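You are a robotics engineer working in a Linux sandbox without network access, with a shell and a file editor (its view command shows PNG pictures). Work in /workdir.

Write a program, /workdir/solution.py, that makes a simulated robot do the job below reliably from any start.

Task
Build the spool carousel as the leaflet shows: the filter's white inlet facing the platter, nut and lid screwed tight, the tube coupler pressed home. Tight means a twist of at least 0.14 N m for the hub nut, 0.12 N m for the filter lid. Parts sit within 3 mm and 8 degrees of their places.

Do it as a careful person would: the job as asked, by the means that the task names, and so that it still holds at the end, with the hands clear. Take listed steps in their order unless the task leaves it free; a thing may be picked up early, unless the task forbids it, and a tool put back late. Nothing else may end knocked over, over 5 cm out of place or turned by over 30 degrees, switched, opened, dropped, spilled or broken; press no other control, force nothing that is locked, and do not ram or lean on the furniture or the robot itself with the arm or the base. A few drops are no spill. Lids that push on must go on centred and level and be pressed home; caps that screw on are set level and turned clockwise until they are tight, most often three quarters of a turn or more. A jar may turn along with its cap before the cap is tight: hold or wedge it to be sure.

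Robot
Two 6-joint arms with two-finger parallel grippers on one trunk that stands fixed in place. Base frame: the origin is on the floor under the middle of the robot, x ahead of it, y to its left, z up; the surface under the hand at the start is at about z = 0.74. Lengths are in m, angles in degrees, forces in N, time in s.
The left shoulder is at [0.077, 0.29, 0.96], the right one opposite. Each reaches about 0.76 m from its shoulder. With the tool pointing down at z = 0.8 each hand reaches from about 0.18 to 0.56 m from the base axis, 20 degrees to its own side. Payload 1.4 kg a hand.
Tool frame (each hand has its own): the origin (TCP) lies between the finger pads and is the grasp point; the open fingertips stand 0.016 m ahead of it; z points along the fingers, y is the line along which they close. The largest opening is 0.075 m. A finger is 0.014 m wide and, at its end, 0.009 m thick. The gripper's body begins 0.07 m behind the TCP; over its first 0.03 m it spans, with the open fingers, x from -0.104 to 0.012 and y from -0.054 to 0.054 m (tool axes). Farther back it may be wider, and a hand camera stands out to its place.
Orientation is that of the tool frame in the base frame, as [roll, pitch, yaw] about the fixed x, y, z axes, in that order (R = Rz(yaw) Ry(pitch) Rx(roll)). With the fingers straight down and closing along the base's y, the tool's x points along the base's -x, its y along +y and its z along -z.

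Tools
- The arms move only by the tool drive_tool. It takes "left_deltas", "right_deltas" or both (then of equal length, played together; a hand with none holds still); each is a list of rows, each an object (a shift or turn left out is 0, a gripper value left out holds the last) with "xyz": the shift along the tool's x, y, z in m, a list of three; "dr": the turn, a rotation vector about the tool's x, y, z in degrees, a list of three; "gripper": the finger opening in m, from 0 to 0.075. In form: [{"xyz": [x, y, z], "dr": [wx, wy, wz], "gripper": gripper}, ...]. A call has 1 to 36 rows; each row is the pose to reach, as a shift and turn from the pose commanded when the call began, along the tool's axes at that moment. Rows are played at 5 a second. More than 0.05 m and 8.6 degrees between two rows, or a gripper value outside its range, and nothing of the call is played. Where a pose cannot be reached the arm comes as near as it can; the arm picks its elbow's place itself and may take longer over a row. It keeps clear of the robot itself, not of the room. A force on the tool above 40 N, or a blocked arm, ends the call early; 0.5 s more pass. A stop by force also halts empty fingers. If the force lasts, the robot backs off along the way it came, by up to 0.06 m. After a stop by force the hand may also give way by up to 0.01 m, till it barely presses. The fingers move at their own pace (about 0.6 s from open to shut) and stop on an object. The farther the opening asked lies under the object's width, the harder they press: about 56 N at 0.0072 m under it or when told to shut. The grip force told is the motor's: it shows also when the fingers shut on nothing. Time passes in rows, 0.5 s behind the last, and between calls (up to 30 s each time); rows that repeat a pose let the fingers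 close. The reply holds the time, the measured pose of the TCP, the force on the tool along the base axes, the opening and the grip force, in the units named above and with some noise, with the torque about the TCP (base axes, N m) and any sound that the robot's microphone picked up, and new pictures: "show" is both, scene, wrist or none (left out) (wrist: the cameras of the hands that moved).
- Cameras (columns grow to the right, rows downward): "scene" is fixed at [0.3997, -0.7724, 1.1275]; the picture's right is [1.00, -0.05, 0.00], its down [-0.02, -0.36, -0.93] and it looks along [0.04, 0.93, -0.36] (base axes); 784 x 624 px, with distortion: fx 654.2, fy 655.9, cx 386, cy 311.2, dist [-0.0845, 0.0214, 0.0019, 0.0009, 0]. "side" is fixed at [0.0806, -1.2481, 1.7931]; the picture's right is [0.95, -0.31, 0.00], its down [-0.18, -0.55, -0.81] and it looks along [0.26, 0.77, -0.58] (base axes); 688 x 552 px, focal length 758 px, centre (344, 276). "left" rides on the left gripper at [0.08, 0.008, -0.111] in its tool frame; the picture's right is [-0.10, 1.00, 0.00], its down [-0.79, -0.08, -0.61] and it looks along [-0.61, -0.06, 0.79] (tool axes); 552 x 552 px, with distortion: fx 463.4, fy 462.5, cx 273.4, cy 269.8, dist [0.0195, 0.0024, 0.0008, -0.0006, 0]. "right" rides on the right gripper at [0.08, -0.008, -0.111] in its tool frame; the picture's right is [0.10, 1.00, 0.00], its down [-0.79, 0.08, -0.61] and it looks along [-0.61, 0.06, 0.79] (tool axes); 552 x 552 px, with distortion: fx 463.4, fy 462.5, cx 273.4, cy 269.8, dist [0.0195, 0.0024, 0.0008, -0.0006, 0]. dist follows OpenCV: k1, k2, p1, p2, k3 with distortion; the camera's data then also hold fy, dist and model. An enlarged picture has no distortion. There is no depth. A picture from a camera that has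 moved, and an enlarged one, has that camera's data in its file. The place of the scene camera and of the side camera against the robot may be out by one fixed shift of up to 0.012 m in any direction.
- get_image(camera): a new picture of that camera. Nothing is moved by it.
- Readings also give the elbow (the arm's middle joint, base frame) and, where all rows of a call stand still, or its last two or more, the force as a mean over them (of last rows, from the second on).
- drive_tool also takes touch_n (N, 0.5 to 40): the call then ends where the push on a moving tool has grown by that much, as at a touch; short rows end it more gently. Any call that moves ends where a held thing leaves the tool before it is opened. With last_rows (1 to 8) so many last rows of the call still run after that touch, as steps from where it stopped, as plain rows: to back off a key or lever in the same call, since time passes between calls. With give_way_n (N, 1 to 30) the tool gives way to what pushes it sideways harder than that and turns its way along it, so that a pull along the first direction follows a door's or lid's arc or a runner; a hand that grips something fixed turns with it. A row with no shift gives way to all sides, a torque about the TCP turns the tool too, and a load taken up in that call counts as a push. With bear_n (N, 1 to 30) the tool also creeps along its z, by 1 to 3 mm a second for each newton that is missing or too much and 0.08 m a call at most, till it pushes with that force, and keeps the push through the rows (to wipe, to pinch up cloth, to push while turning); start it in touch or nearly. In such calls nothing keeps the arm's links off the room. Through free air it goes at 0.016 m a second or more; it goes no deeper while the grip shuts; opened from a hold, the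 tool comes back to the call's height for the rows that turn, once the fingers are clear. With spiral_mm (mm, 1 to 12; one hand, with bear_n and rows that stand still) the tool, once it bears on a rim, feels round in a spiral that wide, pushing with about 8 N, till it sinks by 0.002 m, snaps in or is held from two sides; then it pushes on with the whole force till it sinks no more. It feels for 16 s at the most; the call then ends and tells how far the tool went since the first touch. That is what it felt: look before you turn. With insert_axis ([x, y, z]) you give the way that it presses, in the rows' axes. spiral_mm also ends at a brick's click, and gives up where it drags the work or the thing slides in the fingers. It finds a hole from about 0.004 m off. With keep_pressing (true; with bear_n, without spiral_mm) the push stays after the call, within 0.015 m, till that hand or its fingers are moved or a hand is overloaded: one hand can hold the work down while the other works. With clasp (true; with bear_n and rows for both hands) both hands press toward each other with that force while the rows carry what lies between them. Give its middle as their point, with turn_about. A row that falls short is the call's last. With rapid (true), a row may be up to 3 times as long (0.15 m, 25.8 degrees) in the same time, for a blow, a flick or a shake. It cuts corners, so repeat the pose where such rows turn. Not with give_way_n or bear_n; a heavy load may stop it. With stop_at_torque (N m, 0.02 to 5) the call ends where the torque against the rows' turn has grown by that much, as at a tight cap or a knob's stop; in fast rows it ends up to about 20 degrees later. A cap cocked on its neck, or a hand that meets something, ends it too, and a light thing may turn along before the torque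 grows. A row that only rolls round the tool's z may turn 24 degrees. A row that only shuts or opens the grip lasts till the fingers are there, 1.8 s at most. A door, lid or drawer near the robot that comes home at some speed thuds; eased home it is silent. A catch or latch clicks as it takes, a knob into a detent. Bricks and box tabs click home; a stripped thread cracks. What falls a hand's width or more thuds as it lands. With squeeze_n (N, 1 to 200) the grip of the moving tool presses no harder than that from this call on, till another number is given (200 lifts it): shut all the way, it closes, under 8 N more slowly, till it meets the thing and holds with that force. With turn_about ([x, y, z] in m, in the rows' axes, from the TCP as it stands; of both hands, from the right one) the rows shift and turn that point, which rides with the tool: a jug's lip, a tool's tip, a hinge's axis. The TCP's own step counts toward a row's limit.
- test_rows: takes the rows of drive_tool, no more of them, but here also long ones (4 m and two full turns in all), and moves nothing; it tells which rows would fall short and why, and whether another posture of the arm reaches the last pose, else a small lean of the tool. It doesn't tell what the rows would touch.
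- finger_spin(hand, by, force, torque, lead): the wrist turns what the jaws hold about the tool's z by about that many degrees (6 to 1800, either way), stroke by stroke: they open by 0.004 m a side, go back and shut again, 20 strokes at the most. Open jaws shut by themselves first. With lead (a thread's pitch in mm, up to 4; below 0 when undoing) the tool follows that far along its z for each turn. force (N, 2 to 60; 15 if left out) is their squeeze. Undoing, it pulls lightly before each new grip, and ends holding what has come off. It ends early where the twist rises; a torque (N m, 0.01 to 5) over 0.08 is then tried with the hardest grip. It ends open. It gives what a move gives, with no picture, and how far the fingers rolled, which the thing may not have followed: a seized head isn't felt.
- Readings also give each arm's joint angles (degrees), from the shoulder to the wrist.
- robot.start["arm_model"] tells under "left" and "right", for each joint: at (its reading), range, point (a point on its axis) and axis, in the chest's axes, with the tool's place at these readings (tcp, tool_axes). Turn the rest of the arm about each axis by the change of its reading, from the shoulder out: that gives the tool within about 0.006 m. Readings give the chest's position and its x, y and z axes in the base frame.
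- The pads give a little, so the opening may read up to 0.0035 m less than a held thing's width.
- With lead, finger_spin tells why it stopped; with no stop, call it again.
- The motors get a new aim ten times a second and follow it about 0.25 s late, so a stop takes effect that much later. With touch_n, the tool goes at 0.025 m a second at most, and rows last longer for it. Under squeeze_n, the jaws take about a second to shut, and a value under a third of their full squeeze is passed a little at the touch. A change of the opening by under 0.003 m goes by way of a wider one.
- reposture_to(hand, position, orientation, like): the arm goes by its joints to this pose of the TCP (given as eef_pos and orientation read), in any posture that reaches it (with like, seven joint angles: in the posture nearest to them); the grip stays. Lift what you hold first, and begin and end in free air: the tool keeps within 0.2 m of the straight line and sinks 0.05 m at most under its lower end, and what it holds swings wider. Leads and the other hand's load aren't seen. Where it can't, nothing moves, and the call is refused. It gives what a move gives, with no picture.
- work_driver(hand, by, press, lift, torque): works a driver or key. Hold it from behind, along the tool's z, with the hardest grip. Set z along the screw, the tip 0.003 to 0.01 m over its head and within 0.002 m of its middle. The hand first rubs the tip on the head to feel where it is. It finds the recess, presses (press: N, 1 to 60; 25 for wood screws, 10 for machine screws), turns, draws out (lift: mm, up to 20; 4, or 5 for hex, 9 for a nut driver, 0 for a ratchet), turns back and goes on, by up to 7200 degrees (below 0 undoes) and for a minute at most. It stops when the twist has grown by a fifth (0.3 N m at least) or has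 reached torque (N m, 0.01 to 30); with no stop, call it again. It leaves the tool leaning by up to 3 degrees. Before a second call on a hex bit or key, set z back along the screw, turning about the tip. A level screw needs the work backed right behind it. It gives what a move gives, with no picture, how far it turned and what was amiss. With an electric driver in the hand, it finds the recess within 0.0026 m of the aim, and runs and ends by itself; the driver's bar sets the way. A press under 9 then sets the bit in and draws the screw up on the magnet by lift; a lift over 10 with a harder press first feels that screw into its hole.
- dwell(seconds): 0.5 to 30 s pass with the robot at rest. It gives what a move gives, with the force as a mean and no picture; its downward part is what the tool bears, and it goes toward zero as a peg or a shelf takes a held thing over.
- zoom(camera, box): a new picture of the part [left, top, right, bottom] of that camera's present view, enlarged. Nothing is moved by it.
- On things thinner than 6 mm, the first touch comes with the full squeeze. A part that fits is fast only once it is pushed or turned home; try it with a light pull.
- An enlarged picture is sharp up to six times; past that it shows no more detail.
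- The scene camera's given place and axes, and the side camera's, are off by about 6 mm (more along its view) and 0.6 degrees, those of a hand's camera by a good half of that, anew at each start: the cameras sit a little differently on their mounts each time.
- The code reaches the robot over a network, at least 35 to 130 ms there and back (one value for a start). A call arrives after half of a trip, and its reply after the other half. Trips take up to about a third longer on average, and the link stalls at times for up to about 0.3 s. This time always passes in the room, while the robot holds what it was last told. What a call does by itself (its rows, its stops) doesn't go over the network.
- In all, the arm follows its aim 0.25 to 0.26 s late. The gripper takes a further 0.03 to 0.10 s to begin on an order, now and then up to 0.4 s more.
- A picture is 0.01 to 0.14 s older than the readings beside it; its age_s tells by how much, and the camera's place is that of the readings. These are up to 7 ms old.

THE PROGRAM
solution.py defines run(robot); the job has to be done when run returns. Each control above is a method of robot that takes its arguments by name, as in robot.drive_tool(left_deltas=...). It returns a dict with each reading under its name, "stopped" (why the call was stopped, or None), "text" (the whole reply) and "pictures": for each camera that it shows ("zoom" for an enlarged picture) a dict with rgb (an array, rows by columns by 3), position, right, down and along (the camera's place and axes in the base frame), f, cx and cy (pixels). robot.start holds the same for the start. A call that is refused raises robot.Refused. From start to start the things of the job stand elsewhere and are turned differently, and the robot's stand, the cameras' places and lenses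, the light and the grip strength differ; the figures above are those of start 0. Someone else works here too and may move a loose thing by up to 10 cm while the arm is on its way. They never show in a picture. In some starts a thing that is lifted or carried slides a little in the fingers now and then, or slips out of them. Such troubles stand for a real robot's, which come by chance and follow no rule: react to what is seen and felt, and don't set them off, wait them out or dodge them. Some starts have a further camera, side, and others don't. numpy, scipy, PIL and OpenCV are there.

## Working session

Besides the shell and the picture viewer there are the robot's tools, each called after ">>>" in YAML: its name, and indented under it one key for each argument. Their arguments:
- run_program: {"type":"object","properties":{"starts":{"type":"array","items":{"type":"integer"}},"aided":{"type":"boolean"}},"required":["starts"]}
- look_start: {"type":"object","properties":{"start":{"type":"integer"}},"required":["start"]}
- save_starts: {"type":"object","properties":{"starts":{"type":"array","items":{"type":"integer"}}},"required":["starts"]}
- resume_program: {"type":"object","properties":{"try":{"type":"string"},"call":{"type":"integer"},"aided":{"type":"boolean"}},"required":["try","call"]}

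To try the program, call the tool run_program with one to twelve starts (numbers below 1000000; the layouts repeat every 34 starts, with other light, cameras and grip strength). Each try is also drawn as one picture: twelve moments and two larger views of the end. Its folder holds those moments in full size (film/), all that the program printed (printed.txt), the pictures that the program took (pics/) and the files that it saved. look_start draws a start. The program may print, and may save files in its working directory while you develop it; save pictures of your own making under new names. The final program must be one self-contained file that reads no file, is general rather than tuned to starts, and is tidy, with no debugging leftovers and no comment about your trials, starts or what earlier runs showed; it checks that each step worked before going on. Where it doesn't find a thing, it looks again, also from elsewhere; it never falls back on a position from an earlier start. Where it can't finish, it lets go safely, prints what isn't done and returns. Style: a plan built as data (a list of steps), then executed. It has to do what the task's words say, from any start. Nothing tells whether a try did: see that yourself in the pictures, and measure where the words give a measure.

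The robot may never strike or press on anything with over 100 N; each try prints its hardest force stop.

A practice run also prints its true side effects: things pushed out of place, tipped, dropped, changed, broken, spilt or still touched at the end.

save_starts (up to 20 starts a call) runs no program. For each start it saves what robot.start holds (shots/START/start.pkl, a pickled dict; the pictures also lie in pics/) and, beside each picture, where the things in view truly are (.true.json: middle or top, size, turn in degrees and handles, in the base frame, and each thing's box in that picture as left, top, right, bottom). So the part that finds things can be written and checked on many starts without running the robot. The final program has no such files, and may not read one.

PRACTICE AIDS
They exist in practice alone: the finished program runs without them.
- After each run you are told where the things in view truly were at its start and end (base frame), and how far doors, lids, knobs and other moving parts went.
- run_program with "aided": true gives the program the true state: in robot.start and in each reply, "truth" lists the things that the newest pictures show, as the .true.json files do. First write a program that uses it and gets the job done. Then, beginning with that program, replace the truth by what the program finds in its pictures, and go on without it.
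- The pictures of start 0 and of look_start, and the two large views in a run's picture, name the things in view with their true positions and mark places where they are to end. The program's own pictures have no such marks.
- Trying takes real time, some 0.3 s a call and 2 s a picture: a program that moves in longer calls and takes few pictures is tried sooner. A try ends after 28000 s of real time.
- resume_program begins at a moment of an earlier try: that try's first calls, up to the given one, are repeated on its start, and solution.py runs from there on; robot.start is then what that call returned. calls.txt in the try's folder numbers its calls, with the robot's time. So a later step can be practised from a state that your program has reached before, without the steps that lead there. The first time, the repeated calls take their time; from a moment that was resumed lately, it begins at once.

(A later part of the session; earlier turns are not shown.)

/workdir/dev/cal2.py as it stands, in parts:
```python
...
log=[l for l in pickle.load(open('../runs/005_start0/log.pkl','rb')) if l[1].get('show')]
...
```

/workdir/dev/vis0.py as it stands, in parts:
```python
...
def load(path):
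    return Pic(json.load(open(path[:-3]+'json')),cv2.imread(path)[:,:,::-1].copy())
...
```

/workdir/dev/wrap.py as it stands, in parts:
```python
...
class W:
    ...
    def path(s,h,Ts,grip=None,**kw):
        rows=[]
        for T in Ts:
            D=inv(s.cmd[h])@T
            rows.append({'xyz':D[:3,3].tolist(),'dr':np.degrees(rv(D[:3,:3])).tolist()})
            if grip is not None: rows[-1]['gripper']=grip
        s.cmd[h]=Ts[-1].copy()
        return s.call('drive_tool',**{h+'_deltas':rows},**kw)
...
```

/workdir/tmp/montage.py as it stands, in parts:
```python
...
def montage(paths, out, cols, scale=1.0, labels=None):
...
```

View /workdir/tmp/leaflet.png

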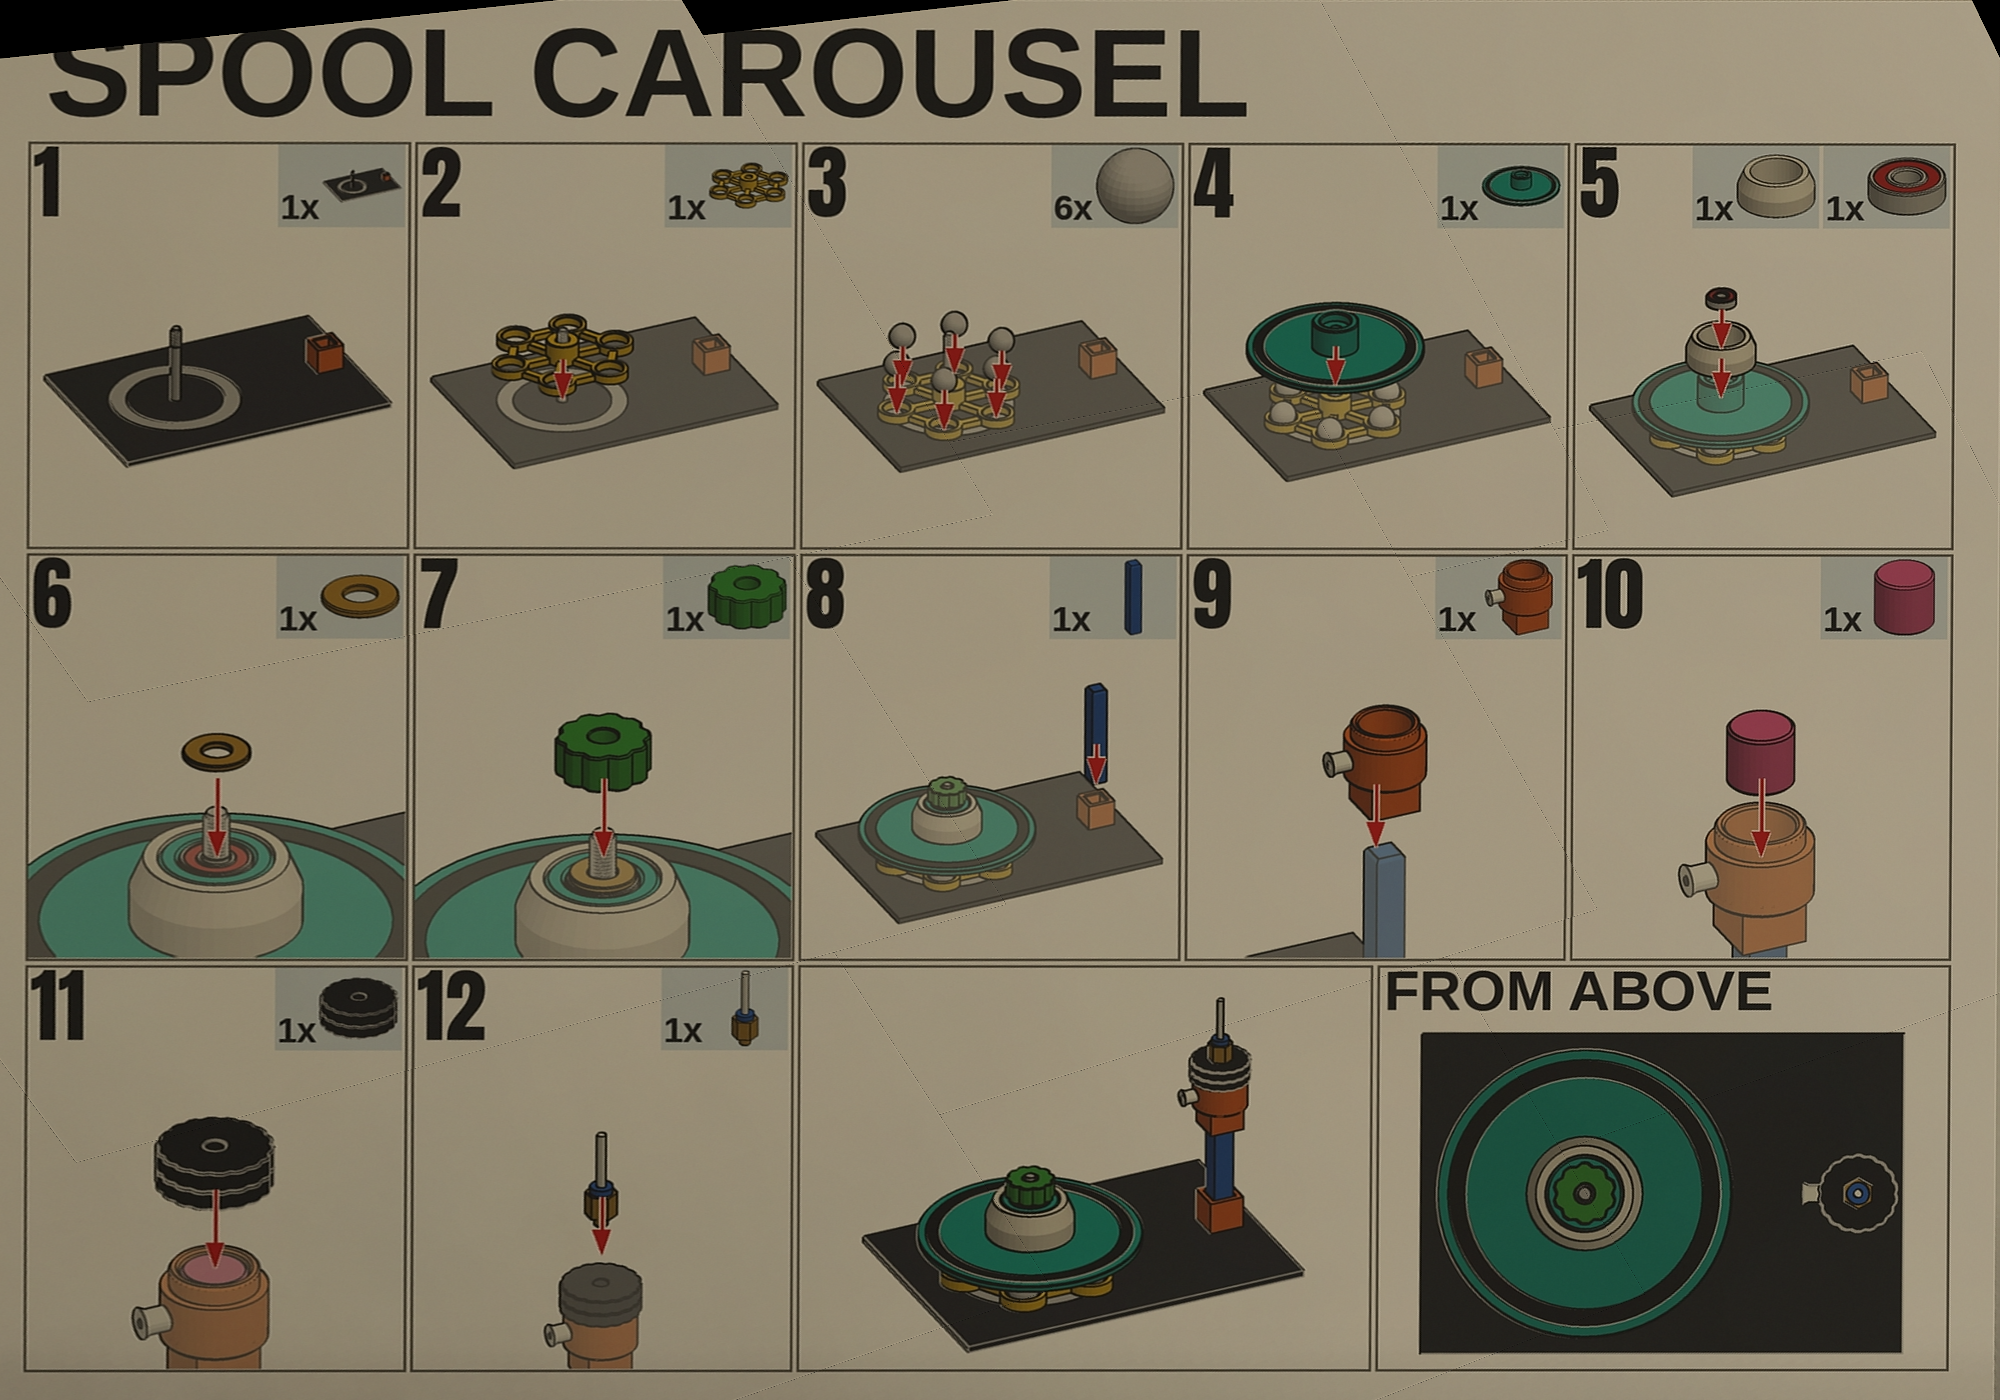

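```bash
cd /workdir && cat dev/cal1.py dev/cal2.py tmp/montage.py solution.py; python3 - <<'E'
import pickle
L=pickle.load(open('runs/006_start10/log.pkl','rb'))
for i,e in enumerate(L):
    if e[2].get('pictures'): print(i,e[0],e[1].get('tag'),list(e[2]['pictures']),end=' | ')
E
cat shots/10/pics/000_scene.true.json | head -c 3000
```

```text
import glob,sys,pickle
from vis0 import *
sys.path.insert(0,'../tmp');from montage import montage
np.set_printoptions(precision=2,suppress=True,linewidth=170)
G0=dict(x0=-.072,t=.004,ri=.034,ro=.046,sx=.12,sw=.010,sh=.024,si=.0075,ra=.004,zt=.066)
names=list(G0)
def model(G,eye):
    o=[circle(G['ri'],G['t'],72),circle(G['ro'],G['t'],72),rect(G['x0'],G['x0']+.212,-.072,.072,G['t'],24),
       rect(G['sx']-G['sw'],G['sx']+G['sw'],-G['sw'],G['sw'],G['sh'],6),side(eye,G['ra'],.01,G['ra'],.05,8)]
    for a in(-1,1):
        for b in(-1,1): o.append(line([G['sx']+a*G['sw'],b*G['sw'],G['t']],[G['sx']+a*G['sw'],b*G['sw'],G['sh']],5))
    o.append(rect(G['sx']-G['sw'],G['sx']+G['sw'],-G['sw'],G['sw'],G['t'],6))
    P=np.vstack([a for a,b in o]);D=np.vstack([b for a,b in o]);ids=np.concatenate([[i]*len(a) for i,(a,b) in enumerate(o)])
    return P,D,ids
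def inside(G):
    return lambda Q:((np.hypot(Q[...,0],Q[...,1])<G['ra']-2e-4)&(Q[...,2]<.067))|((abs(Q[...,0]-G['sx'])<G['sw']-1e-4)&(abs(Q[...,1])<G['sw']-1e-4)&(Q[...,2]<G['sh']))
def handmask(pics):
    A=np.array([p.img.mean(2) for p in pics]);m=(A.std(0)<12)&(A.max(0)<110)
    return cv2.dilate(cv2.morphologyEx(m.astype(np.uint8),cv2.MORPH_OPEN,np.ones((5,5))),np.ones((11,11)))
def run(d,B,G,freeG=True,its=(14,8,5,3,2,2,1.5,1.5)):
    fs=[f for f in sorted(glob.glob(d+'/pics/*.png')) if ('left' in f or 'right' in f)]
    pics=[load(f) for f in fs];H=['left' if 'left' in f else 'right' for f in fs]
    mask={h:handmask([p for p,x in zip(pics,H) if x==h]) for h in set(H)}
    Ts=[]
    def free(k,uv):
        u=uv.round().astype(int);ok=(u>3).all(1)&(u<548).all(1);u=np.clip(u,0,551);return ok&(mask[H[k]][u[:,1],u[:,0]]==0)
    for k,p in enumerate(pics):
        T=inv(p.T)@B;eye=inv(T)[:3,3];P,D,ids=model(G,eye);uv,n=normals(p,T,P,D);ok=free(k,uv)&visible(P,eye,inside(G))
        if ok.sum()>30:
            s=shift_search(p,uv[ok],n[ok],45);T=pose(rot([-s[1]/p.f*.9,s[0]/p.f*.9,0]))@T
        Ts.append(T)
    for it,R in enumerate(its):
        M=[];S=np.zeros((len(names),)*2);gs=np.zeros(len(names));st=[]
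        for k,p in enumerate(pics):
            T=Ts[k];eye=inv(T)[:3,3];P,D,ids=model(G,eye);uv,n=normals(p,T,P,D);ok=free(k,uv)&visible(P,eye,inside(G))
            off,pk=edges(p,uv,n,max(R,2)*1.5)
            w=np.minimum(pk,12)*np.exp(-off**2/2/R**2);j=w.argmax(1);r=off[np.arange(len(j)),j];ok&=w.max(1)>0.5
            J=np.array([((p.project(xf(twist(e*1e-5)@T,P))-uv)*n).sum(1)/1e-5 for e in np.eye(6)]).T
            JG=np.array([((p.project(xf(T,model({**G,nm:G[nm]+1e-5},eye)[0]))-uv)*n).sum(1)/1e-5 for nm in names]).T
            wt=ok/(1+(r/(R*.3))**2)/.3**2
            A=J.T@(J*wt[:,None])+np.diag([1/.02**2]*3+[1/.1**2]*3)*(R*R);Bm=J.T@(JG*wt[:,None]);g=J.T@(wt*r)
            Ai=np.linalg.inv(A);S+=JG.T@(JG*wt[:,None])-Bm.T@Ai@Bm;gs+=JG.T@(wt*r)-Bm.T@Ai@g
            M.append((Ai,Bm,g));st.append((ok.sum(),np.median(abs(r[ok])) if ok.any() else 9,Ai,uv,ok))
        dG=np.linalg.solve(S+np.eye(len(names))*1e6,gs)*(freeG and it>0)
        for nm,x in zip(names,dG): G[nm]+=x
        for k,(Ai,Bm,g) in enumerate(M): Ts[k]=twist(Ai@(g-Bm@dG))@Ts[k]
    return fs,pics,H,Ts,st
if __name__=='__main__':
    yaw=np.radians(-102);Rb=rot([0,0,yaw]);B=pose(Rb,np.array([.362,.027,.74])+Rb@[-.034,0,0])
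    G=dict(G0)
    for _ in range(2):
        fs,pics,H,Ts,st=run('../runs/005_start0',B,G);print({k:round(v*1e3,2) for k,v in G.items()})
    out=[]
    for f,p,h,T,s in zip(fs,pics,H,Ts,st):
        C=B@inv(T)
        print(f[-14:],s[0],'%.2f'%s[1],'dp',(C[:3,3]-p.T[:3,3])*1e3,'dr',np.degrees(rv(C[:3,:3]@p.T[:3,:3].T)),'sd',np.degrees(np.sqrt(np.diag(s[2])[3:])))
        out.append((f,h,p.T,C,s[0],s[1],s[2]))
    pickle.dump(out,open('cal_005.pkl','wb'))
    montage([draw(pics[k],st[k][3][st[k][4]],None,1.5) for k in(4,14)],'../tmp/a.png',2)
import pickle
from vis0 import *
from scipy.optimize import least_squares
np.set_printoptions(precision=2,suppress=True,linewidth=170)
out=pickle.load(open('cal_005.pkl','rb'))
log=[l for l in pickle.load(open('../runs/005_start0/log.pkl','rb')) if l[1].get('show')]
out=[o for o in out if '000_' not in o[0]]
assert len(log)==len(out)
for h in('left','right'):
    D=[]
    for l,o in zip(log,out):
        if o[1]!=h or o[4]<100: continue
        T=read_pose(l[2],h);D.append((ik(h,T),ik(h,l[3][h]),inv(T)@o[2],o[3]))
    def grav(q):
        T,ps,ax=fk(h,q,True);g=np.array([0,0,-9.81])
        m=[(1,(ps[1]+ps[2])/2,1.4),(2,(ps[2]+ps[3])/2,1.0),(3,ps[4],.45),(4,ps[5],.35),(5,xf(T,np.array([[-.044,0,-.08]]))[0],.7)]
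        return np.array([sum(ax[j]@np.cross(c-ps[j],g*mm) for k,c,mm in m if k>=j) for j in range(6)])
    for use in ([],['g'],['b'],['g','b'],['l'],['g','l']):
        def res(x,raw=False):
            r=[]
            for q,qc,X,C in D:
                dq=x[:6].copy()
                if 'g' in use: dq+=x[12:18]*grav(q)*.3
                if 'b' in use: dq+=x[18:24]*np.tanh((qc-q)/np.radians(.1))
                if 'l' in use: dq+=x[18:24]*(qc-q)*100
                E=fk(h,q+dq)@X@twist(x[6:12]);e=inv(C)@E
                w=rv(e[:3,:3]);r.append(np.r_[(e[:3,3]+np.cross(w,[0,0,.2]))*1e3,np.degrees(w)])
            r=np.array(r)
            if raw: return r
            return np.r_[(r/[.3,.3,.3,.1,.1,.1]).ravel(),x[:6]/.04,x[6:9]/.003,x[9:12]/.007,x[12:]/.01]
        x=least_squares(res,np.zeros(24)).x;r=res(x,True)
        print(h,use,'rms',np.sqrt((r**2).mean(0)),'off',np.degrees(x[:6]),'cam',x[6:9]*1e3,np.degrees(x[9:12]),'\n      g',np.degrees(x[12:18])*.3,'b',np.degrees(x[18:]))
    print(np.array([np.r_[np.degrees(qc-q),grav(q)] for q,qc,X,C in D]))
import sys, cv2, numpy as np
def montage(paths, out, cols, scale=1.0, labels=None):
    ims=[]
    for i,p in enumerate(paths):
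        im=cv2.imread(p) if isinstance(p,str) else p
        if im is None: continue
        im=cv2.resize(im,None,fx=scale,fy=scale,interpolation=cv2.INTER_AREA if scale<1 else cv2.INTER_CUBIC)
        if labels: cv2.putText(im,str(labels[i]),(5,20),cv2.FONT_HERSHEY_SIMPLEX,0.6,(0,0,255),2)
        ims.append(im)
    h=max(i.shape[0] for i in ims); w=max(i.shape[1] for i in ims)
    rows=(len(ims)+cols-1)//cols
    M=np.zeros((rows*h,cols*w,3),np.uint8)
    for k,im in enumerate(ims):
        M[(k//cols)*h:(k//cols)*h+im.shape[0],(k%cols)*w:(k%cols)*w+im.shape[1]]=im
    cv2.imwrite(out,M)
import sys
sys.path.insert(0,'/workdir/dev')
from wrap import *
from vis0 import Pic,xf
def run(robot):
    w=W(robot)
    w.repost('left',tool([.3,.36,.95],0,10));h='right';w.repost(h,tool([.3,-.25,.95],0,10))
    sp=robot.start['pictures']['scene'];S=Pic(sp,sp['rgb'])
    p=np.array([.33,-.25,.87]);az=np.degrees(np.arctan2(*(p-S.T[:3,3])[[1,0]]));el=np.degrees(np.arcsin((S.T[2,3]-p[2])/np.linalg.norm(p-S.T[:3,3])))
    for T,g in((tool(p,az-90,0,-el*0),.075),(tool(p,az,-el*.8,0),.075),(tool(p,az,-el*.8,0),0)):
        if not feasible(h,T): print('skip');continue
        r=w.move(h,T,hold=4,grip=g);uv=S.project(xf(inv(S.T)@T,np.array([[-.02,0,-.05]])))[0]
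        w.call('zoom',camera='scene',box=[int(v) for v in(uv[0]-170,max(0,uv[1]-140),uv[0]+170,uv[1]+140)]);w.log[-1][1]['tag']='hand'
    w.move(h,tool([.40,-.33,.86],0,0),grip=.075);w.move(h,tool([.40,-.33,.79],0,0))
    for g in(.075,.055,.035,.015,0):
        r=w.path(h,[w.cmd[h]]*5,grip=g,show='wrist');w.log[-1][1]['tag']='finger'
    T0=tool([.40,-.33,.765],0,10);w.move(h,T0)
    def show(tag,r):
        T=read_pose(r,h);C=w.cmd[h]
        print(tag,'p',(T[:3,3]-T0[:3,3])*1e3,'dq',np.degrees(ik(h,T)-ik(h,C)),'F',r.get(h+'_mean force'),r[h+'_torque'],r['stopped'])
    q0=ik(h,T0);_,ps,ax=fk(h,q0,True);J=np.r_[np.cross(ax,xf(T0,np.array([[0,0,.016]]))-ps).T,ax.T];K=np.array([80,80,80,10,10,10.])
    T1=T0.copy();T1[2,3]-=.012;q1=ik(h,T1)
    for W_ in([0,0,0,0,0,0],[0,0,-3,0,0,0],[0,0,-6,0,0,0],[0,0,-10,0,0,0],[0,0,-15,0,0,0],[0,0,-20,0,0,0],[2,0,-20,0,0,0],[4,0,-20,0,0,0],[-2,0,-20,0,0,0],[-4,0,-20,0,0,0],[0,2,-20,0,0,0],[0,4,-20,0,0,0],[0,-4,-20,0,0,0],[0,0,-10,0,0,0]):
        r=w.move(h,fk(h,q1+J.T@np.array(W_)/K),hold=4);show(str(W_[:3]),r)
    w.move(h,tool([.40,-.33,.9],0,10),grip=.075)
    h='left';T0=tool([.33,.09,.87],-30,0);q0=ik(h,T0);w.move(h,T0)
    sg=np.array([1,1,-1,1,1,1])
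    for x in(3,-1,-3,0,-.8,-.4,.2,0,1.5,1,.7,1.2):
        q=ik(h,w.cmd[h])
        if x in(-1,):x=2.6
        r=w.move(h,fk(h,q0+np.radians(x)*sg*[.5,1,1,1,.7,.7]),hold=4,show='wrist');w.log[-1][1]['tag']='lash'
    w.save()
41 drive_tool cal ['left'] | 42 drive_tool cal ['left'] | 43 drive_tool cal ['left'] | 44 drive_tool cal ['left'] | 45 drive_tool cal ['left'] | 46 drive_tool cal ['left'] | 47 drive_tool cal ['left'] | 48 drive_tool finger ['left'] | 49 zoom finger ['zoom'] | 50 drive_tool finger ['left'] | 51 zoom finger ['zoom'] | 52 drive_tool finger ['left'] | 53 zoom finger ['zoom'] | 54 drive_tool finger ['left'] | 55 zoom finger ['zoom'] | 56 drive_tool finger ['left'] | 57 zoom finger ['zoom'] | 61 drive_tool cage ['left'] | 62 zoom cage ['zoom'] | 65 drive_tool cage ['left'] | 66 zoom cage ['zoom'] | 69 drive_tool cage ['left'] | 70 zoom cage ['zoom'] | 73 drive_tool platter ['left'] | 74 zoom platter ['zoom'] | 77 drive_tool platter ['left'] | 78 zoom platter ['zoom'] | 81 drive_tool platter ['left'] | 82 zoom platter ['zoom'] | 85 drive_tool bearing ['left'] | 86 zoom bearing ['zoom'] | 89 drive_tool bearing ['left'] | 90 zoom bearing ['zoom'] | 93 drive_tool bearing ['left'] | 94 zoom bearing ['zoom'] | 97 drive_tool washer ['left'] | 98 zoom washer ['zoom'] | 101 drive_tool washer ['left'] | 102 zoom washer ['zoom'] | 105 drive_tool washer ['left'] | 106 zoom washer ['zoom'] | 109 drive_tool post ['left'] | 110 zoom post ['zoom'] | 113 drive_tool post ['left'] | 114 zoom post ['zoom'] | 117 drive_tool post ['left'] | 118 zoom post ['zoom'] | 121 drive_tool ball ['left'] | 122 zoom ball ['zoom'] | 125 drive_tool ball ['left'] | 126 zoom ball ['zoom'] | 129 drive_tool ball ['left'] | 130 zoom ball ['zoom'] | 133 drive_tool axle ['left'] | 134 zoom axle ['zoom']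 | 137 drive_tool axle ['left'] | 138 zoom axle ['zoom'] | 141 drive_tool axle ['left'] | 142 zoom axle ['zoom'] | 145 drive_tool cal ['right'] | 146 drive_tool cal ['right'] | 147 drive_tool cal ['right'] | 148 drive_tool cal ['right'] | 149 drive_tool finger ['right'] | 150 zoom finger ['zoom'] | 151 drive_tool finger ['right'] | 152 zoom finger ['zoom'] | 153 drive_tool finger ['right'] | 154 zoom finger ['zoom'] | 155 drive_tool finger ['right'] | 156 zoom finger ['zoom'] | 157 drive_tool finger ['right'] | 158 zoom finger ['zoom'] | 161 drive_tool socket ['right'] | 162 zoom socket ['zoom'] | 164 drive_tool socket ['right'] | 165 zoom socket ['zoom'] | 168 drive_tool socket ['right'] | 169 zoom socket ['zoom'] | 172 drive_tool adapter ['right'] | 173 zoom adapter ['zoom'] | 176 drive_tool adapter ['right'] | 177 zoom adapter ['zoom'] | 180 drive_tool adapter ['right'] | 181 zoom adapter ['zoom'] | 184 drive_tool housing ['right'] | 185 zoom housing ['zoom'] | 188 drive_tool housing ['right'] | 189 zoom housing ['zoom'] | 192 drive_tool housing ['right'] | 193 zoom housing ['zoom'] | 196 drive_tool felt ['right'] | 197 zoom felt ['zoom'] | 200 drive_tool felt ['right'] | 201 zoom felt ['zoom'] | 204 drive_tool felt ['right'] | 205 zoom felt ['zoom'] | 208 drive_tool nut ['right'] | 209 zoom nut ['zoom'] | 212 drive_tool nut ['right'] | 213 zoom nut ['zoom'] | 216 drive_tool nut ['right'] | 217 zoom nut ['zoom'] | 220 drive_tool lid ['right'] | 221 zoom lid ['zoom'] | 224 drive_tool lid ['right'] | 225 zoom lid ['zoom'] | 228 drive_tool lid ['right'] | 229 zoom lid ['zoom'] | 232 drive_tool coupler ['right'] | 233 zoom coupler ['zoom'] | 236 drive_tool coupler ['right'] | 237 zoom coupler ['zoom'] | 240 drive_tool coupler ['right'] | 241 zoom coupler ['zoom'] | {"time_s":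 0.0, "things": [{"name": "carousel base", "centre": [0.315, 0.081, 0.773], "size": [0.212, 0.144, 0.067], "yaw": -90.0, "tilt": 0, "foot_top_z": [0.74, 0.807], "box": [239, 321, 405, 431]}, {"name": "ball cage", "centre": [0.297, 0.373, 0.749], "size": [0.111, 0.1, 0.018], "yaw": 137.0, "tilt": 0, "foot_top_z": [0.74, 0.757], "box": [228, 307, 299, 332]}, {"name": "steel ball", "centre": [0.564, 0.096, 0.749], "size": [0.019, 0.019, 0.019], "yaw": -91.0, "tilt": 0, "foot_top_z": [0.74, 0.759], "box": [507, 347, 523, 363]}, {"name": "steel ball", "centre": [0.207, 0.123, 0.749], "size": [0.019, 0.019, 0.019], "yaw": 139.0, "tilt": 0, "foot_top_z": [0.74, 0.759], "box": [204, 369, 221, 386]}, {"name": "steel ball", "centre": [0.317, -0.084, 0.749], "size": [0.019, 0.019, 0.019], "yaw": -128.0, "tilt": 0, "foot_top_z": [0.74, 0.759], "box": [341, 429, 362, 450]}, {"name": "steel ball", "centre": [0.533, -0.12, 0.749], "size": [0.019, 0.019, 0.019], "yaw": 139.0, "tilt": 0, "foot_top_z": [0.74, 0.759], "box": [573, 417, 594, 437]}, {"name": "steel ball", "centre": [0.365, -0.254, 0.749], "size": [0.019, 0.019, 0.019], "yaw": 76.0, "tilt": 0, "foot_top_z": [0.74, 0.759], "box": [459, 511, 485, 538]}, {"name": "steel ball", "centre": [0.37, 0.219, 0.749], "size": [0.019, 0.019, 0.019], "yaw": 126.0, "tilt": 0, "foot_top_z": [0.74, 0.759], "box": [329, 333, 344, 348]}, {"name": "spool platter", "centre": [0.462, 0.341, 0.753], "size": [0.13, 0.13, 0.026], "yaw": -90.0, "tilt": 0, "foot_top_z": [0.74, 0.766], "box": [334, 298, 423, 330]}, {"name": "ball bearing", "centre": [0.516, 0.205, 0.759], "size": [0.022, 0.022, 0.007], "yaw": -90.0, "tilt": 0, "foot_top_z": [0.756, 0.763], "box": [438, 321, 454, 332]}, {"name": "hub adapter", "centre": [0.317, -0.166, 0.751], "size": [0.051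, 0.051, 0.022], "yaw": -6.0, "tilt": 0, "foot_top_z": [0.74, 0.762], "box": [344, 454, 407, 505]}, {"name": "brass washer", "centre": [0.516, 0.15, 0.757], "size": [0.02, 0.02, 0.002], "yaw": -90.0, "tilt": 0, "foot_top_z": [0.756, 0.758], "box": [454, 337, 470, 343]}, {"name": "filter post", "centre": [0.516, 0.09, 0.786], "size": [0.012, 0.012, 0.08], "yaw": -90.0, "tilt": 0, "foot_top_z": [0.746, 0.826], "box": [474, 296, 488, 354]}, {"name": "filter housing", "centre": [0.234, -0.168, 0.759], "size": [0.04, 0.032, 0.038], "yaw": -175.0, "tilt": 0, "foot_top_z": [0.74, 0.778], "box": [246, 455, 300, 515]}, {"name": "felt wiper", "centre": [0.379, -0.202, 0.749], "size": [0.02, 0.02, 0.019], "yaw": 112.0, "tilt": 0, "foot_top_z": [0.74, 0.759], "box": [451, 473, 477, 506]}, {"name": "hub nut", "centre": [0.242, -0.102, 0.746], "size": [0.028, 0.028, 0.012], "yaw": -27.0, "tilt": 0, "foot_top_z": [0.74, 0.752], "box": [256, 449, 289, 467]}]}
```

View /workdir/start0/pics/000_scene.png

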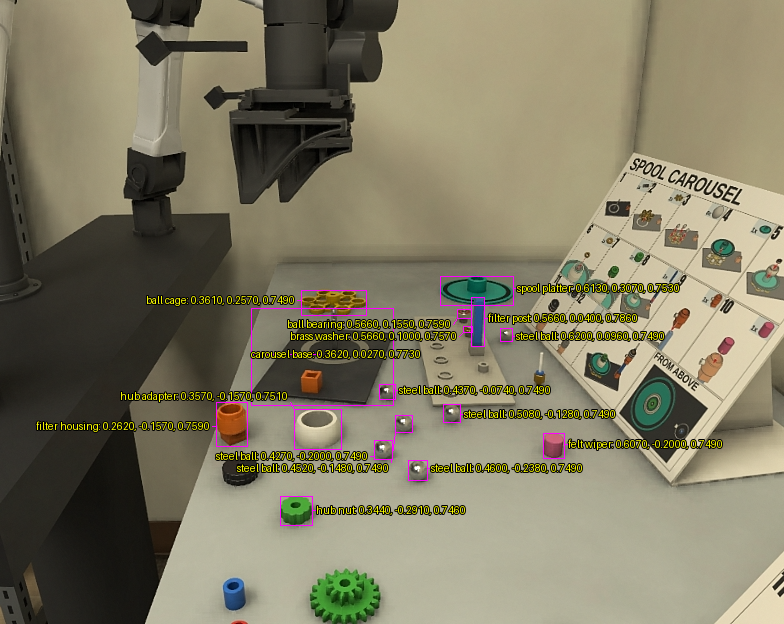

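```bash
cd /workdir && python3 - <<'E'
import pickle,sys
sys.path.insert(0,'tmp');from montage import montage
L=pickle.load(open('runs/006_start10/log.pkl','rb'))
def im(i):
    p=list(L[i][2]['pictures'].values())[0];return p['rgb'][:,:,::-1].copy()
A=[62,66,70,74,78,82,86,90,94,98,102,106]
montage([im(i) for i in A],'tmp/a.png',4,0.9,A)
A=[110,114,118,122,130,134,138,142,162,165,173,181]
montage([im(i) for i in A],'tmp/b.png',4,0.9,A)
A=[185,189,193,197,205,209,217,221,229,233,237,241]
montage([im(i) for i in A],'tmp/c.png',4,0.9,A)
E
```

```text
(no output)
```

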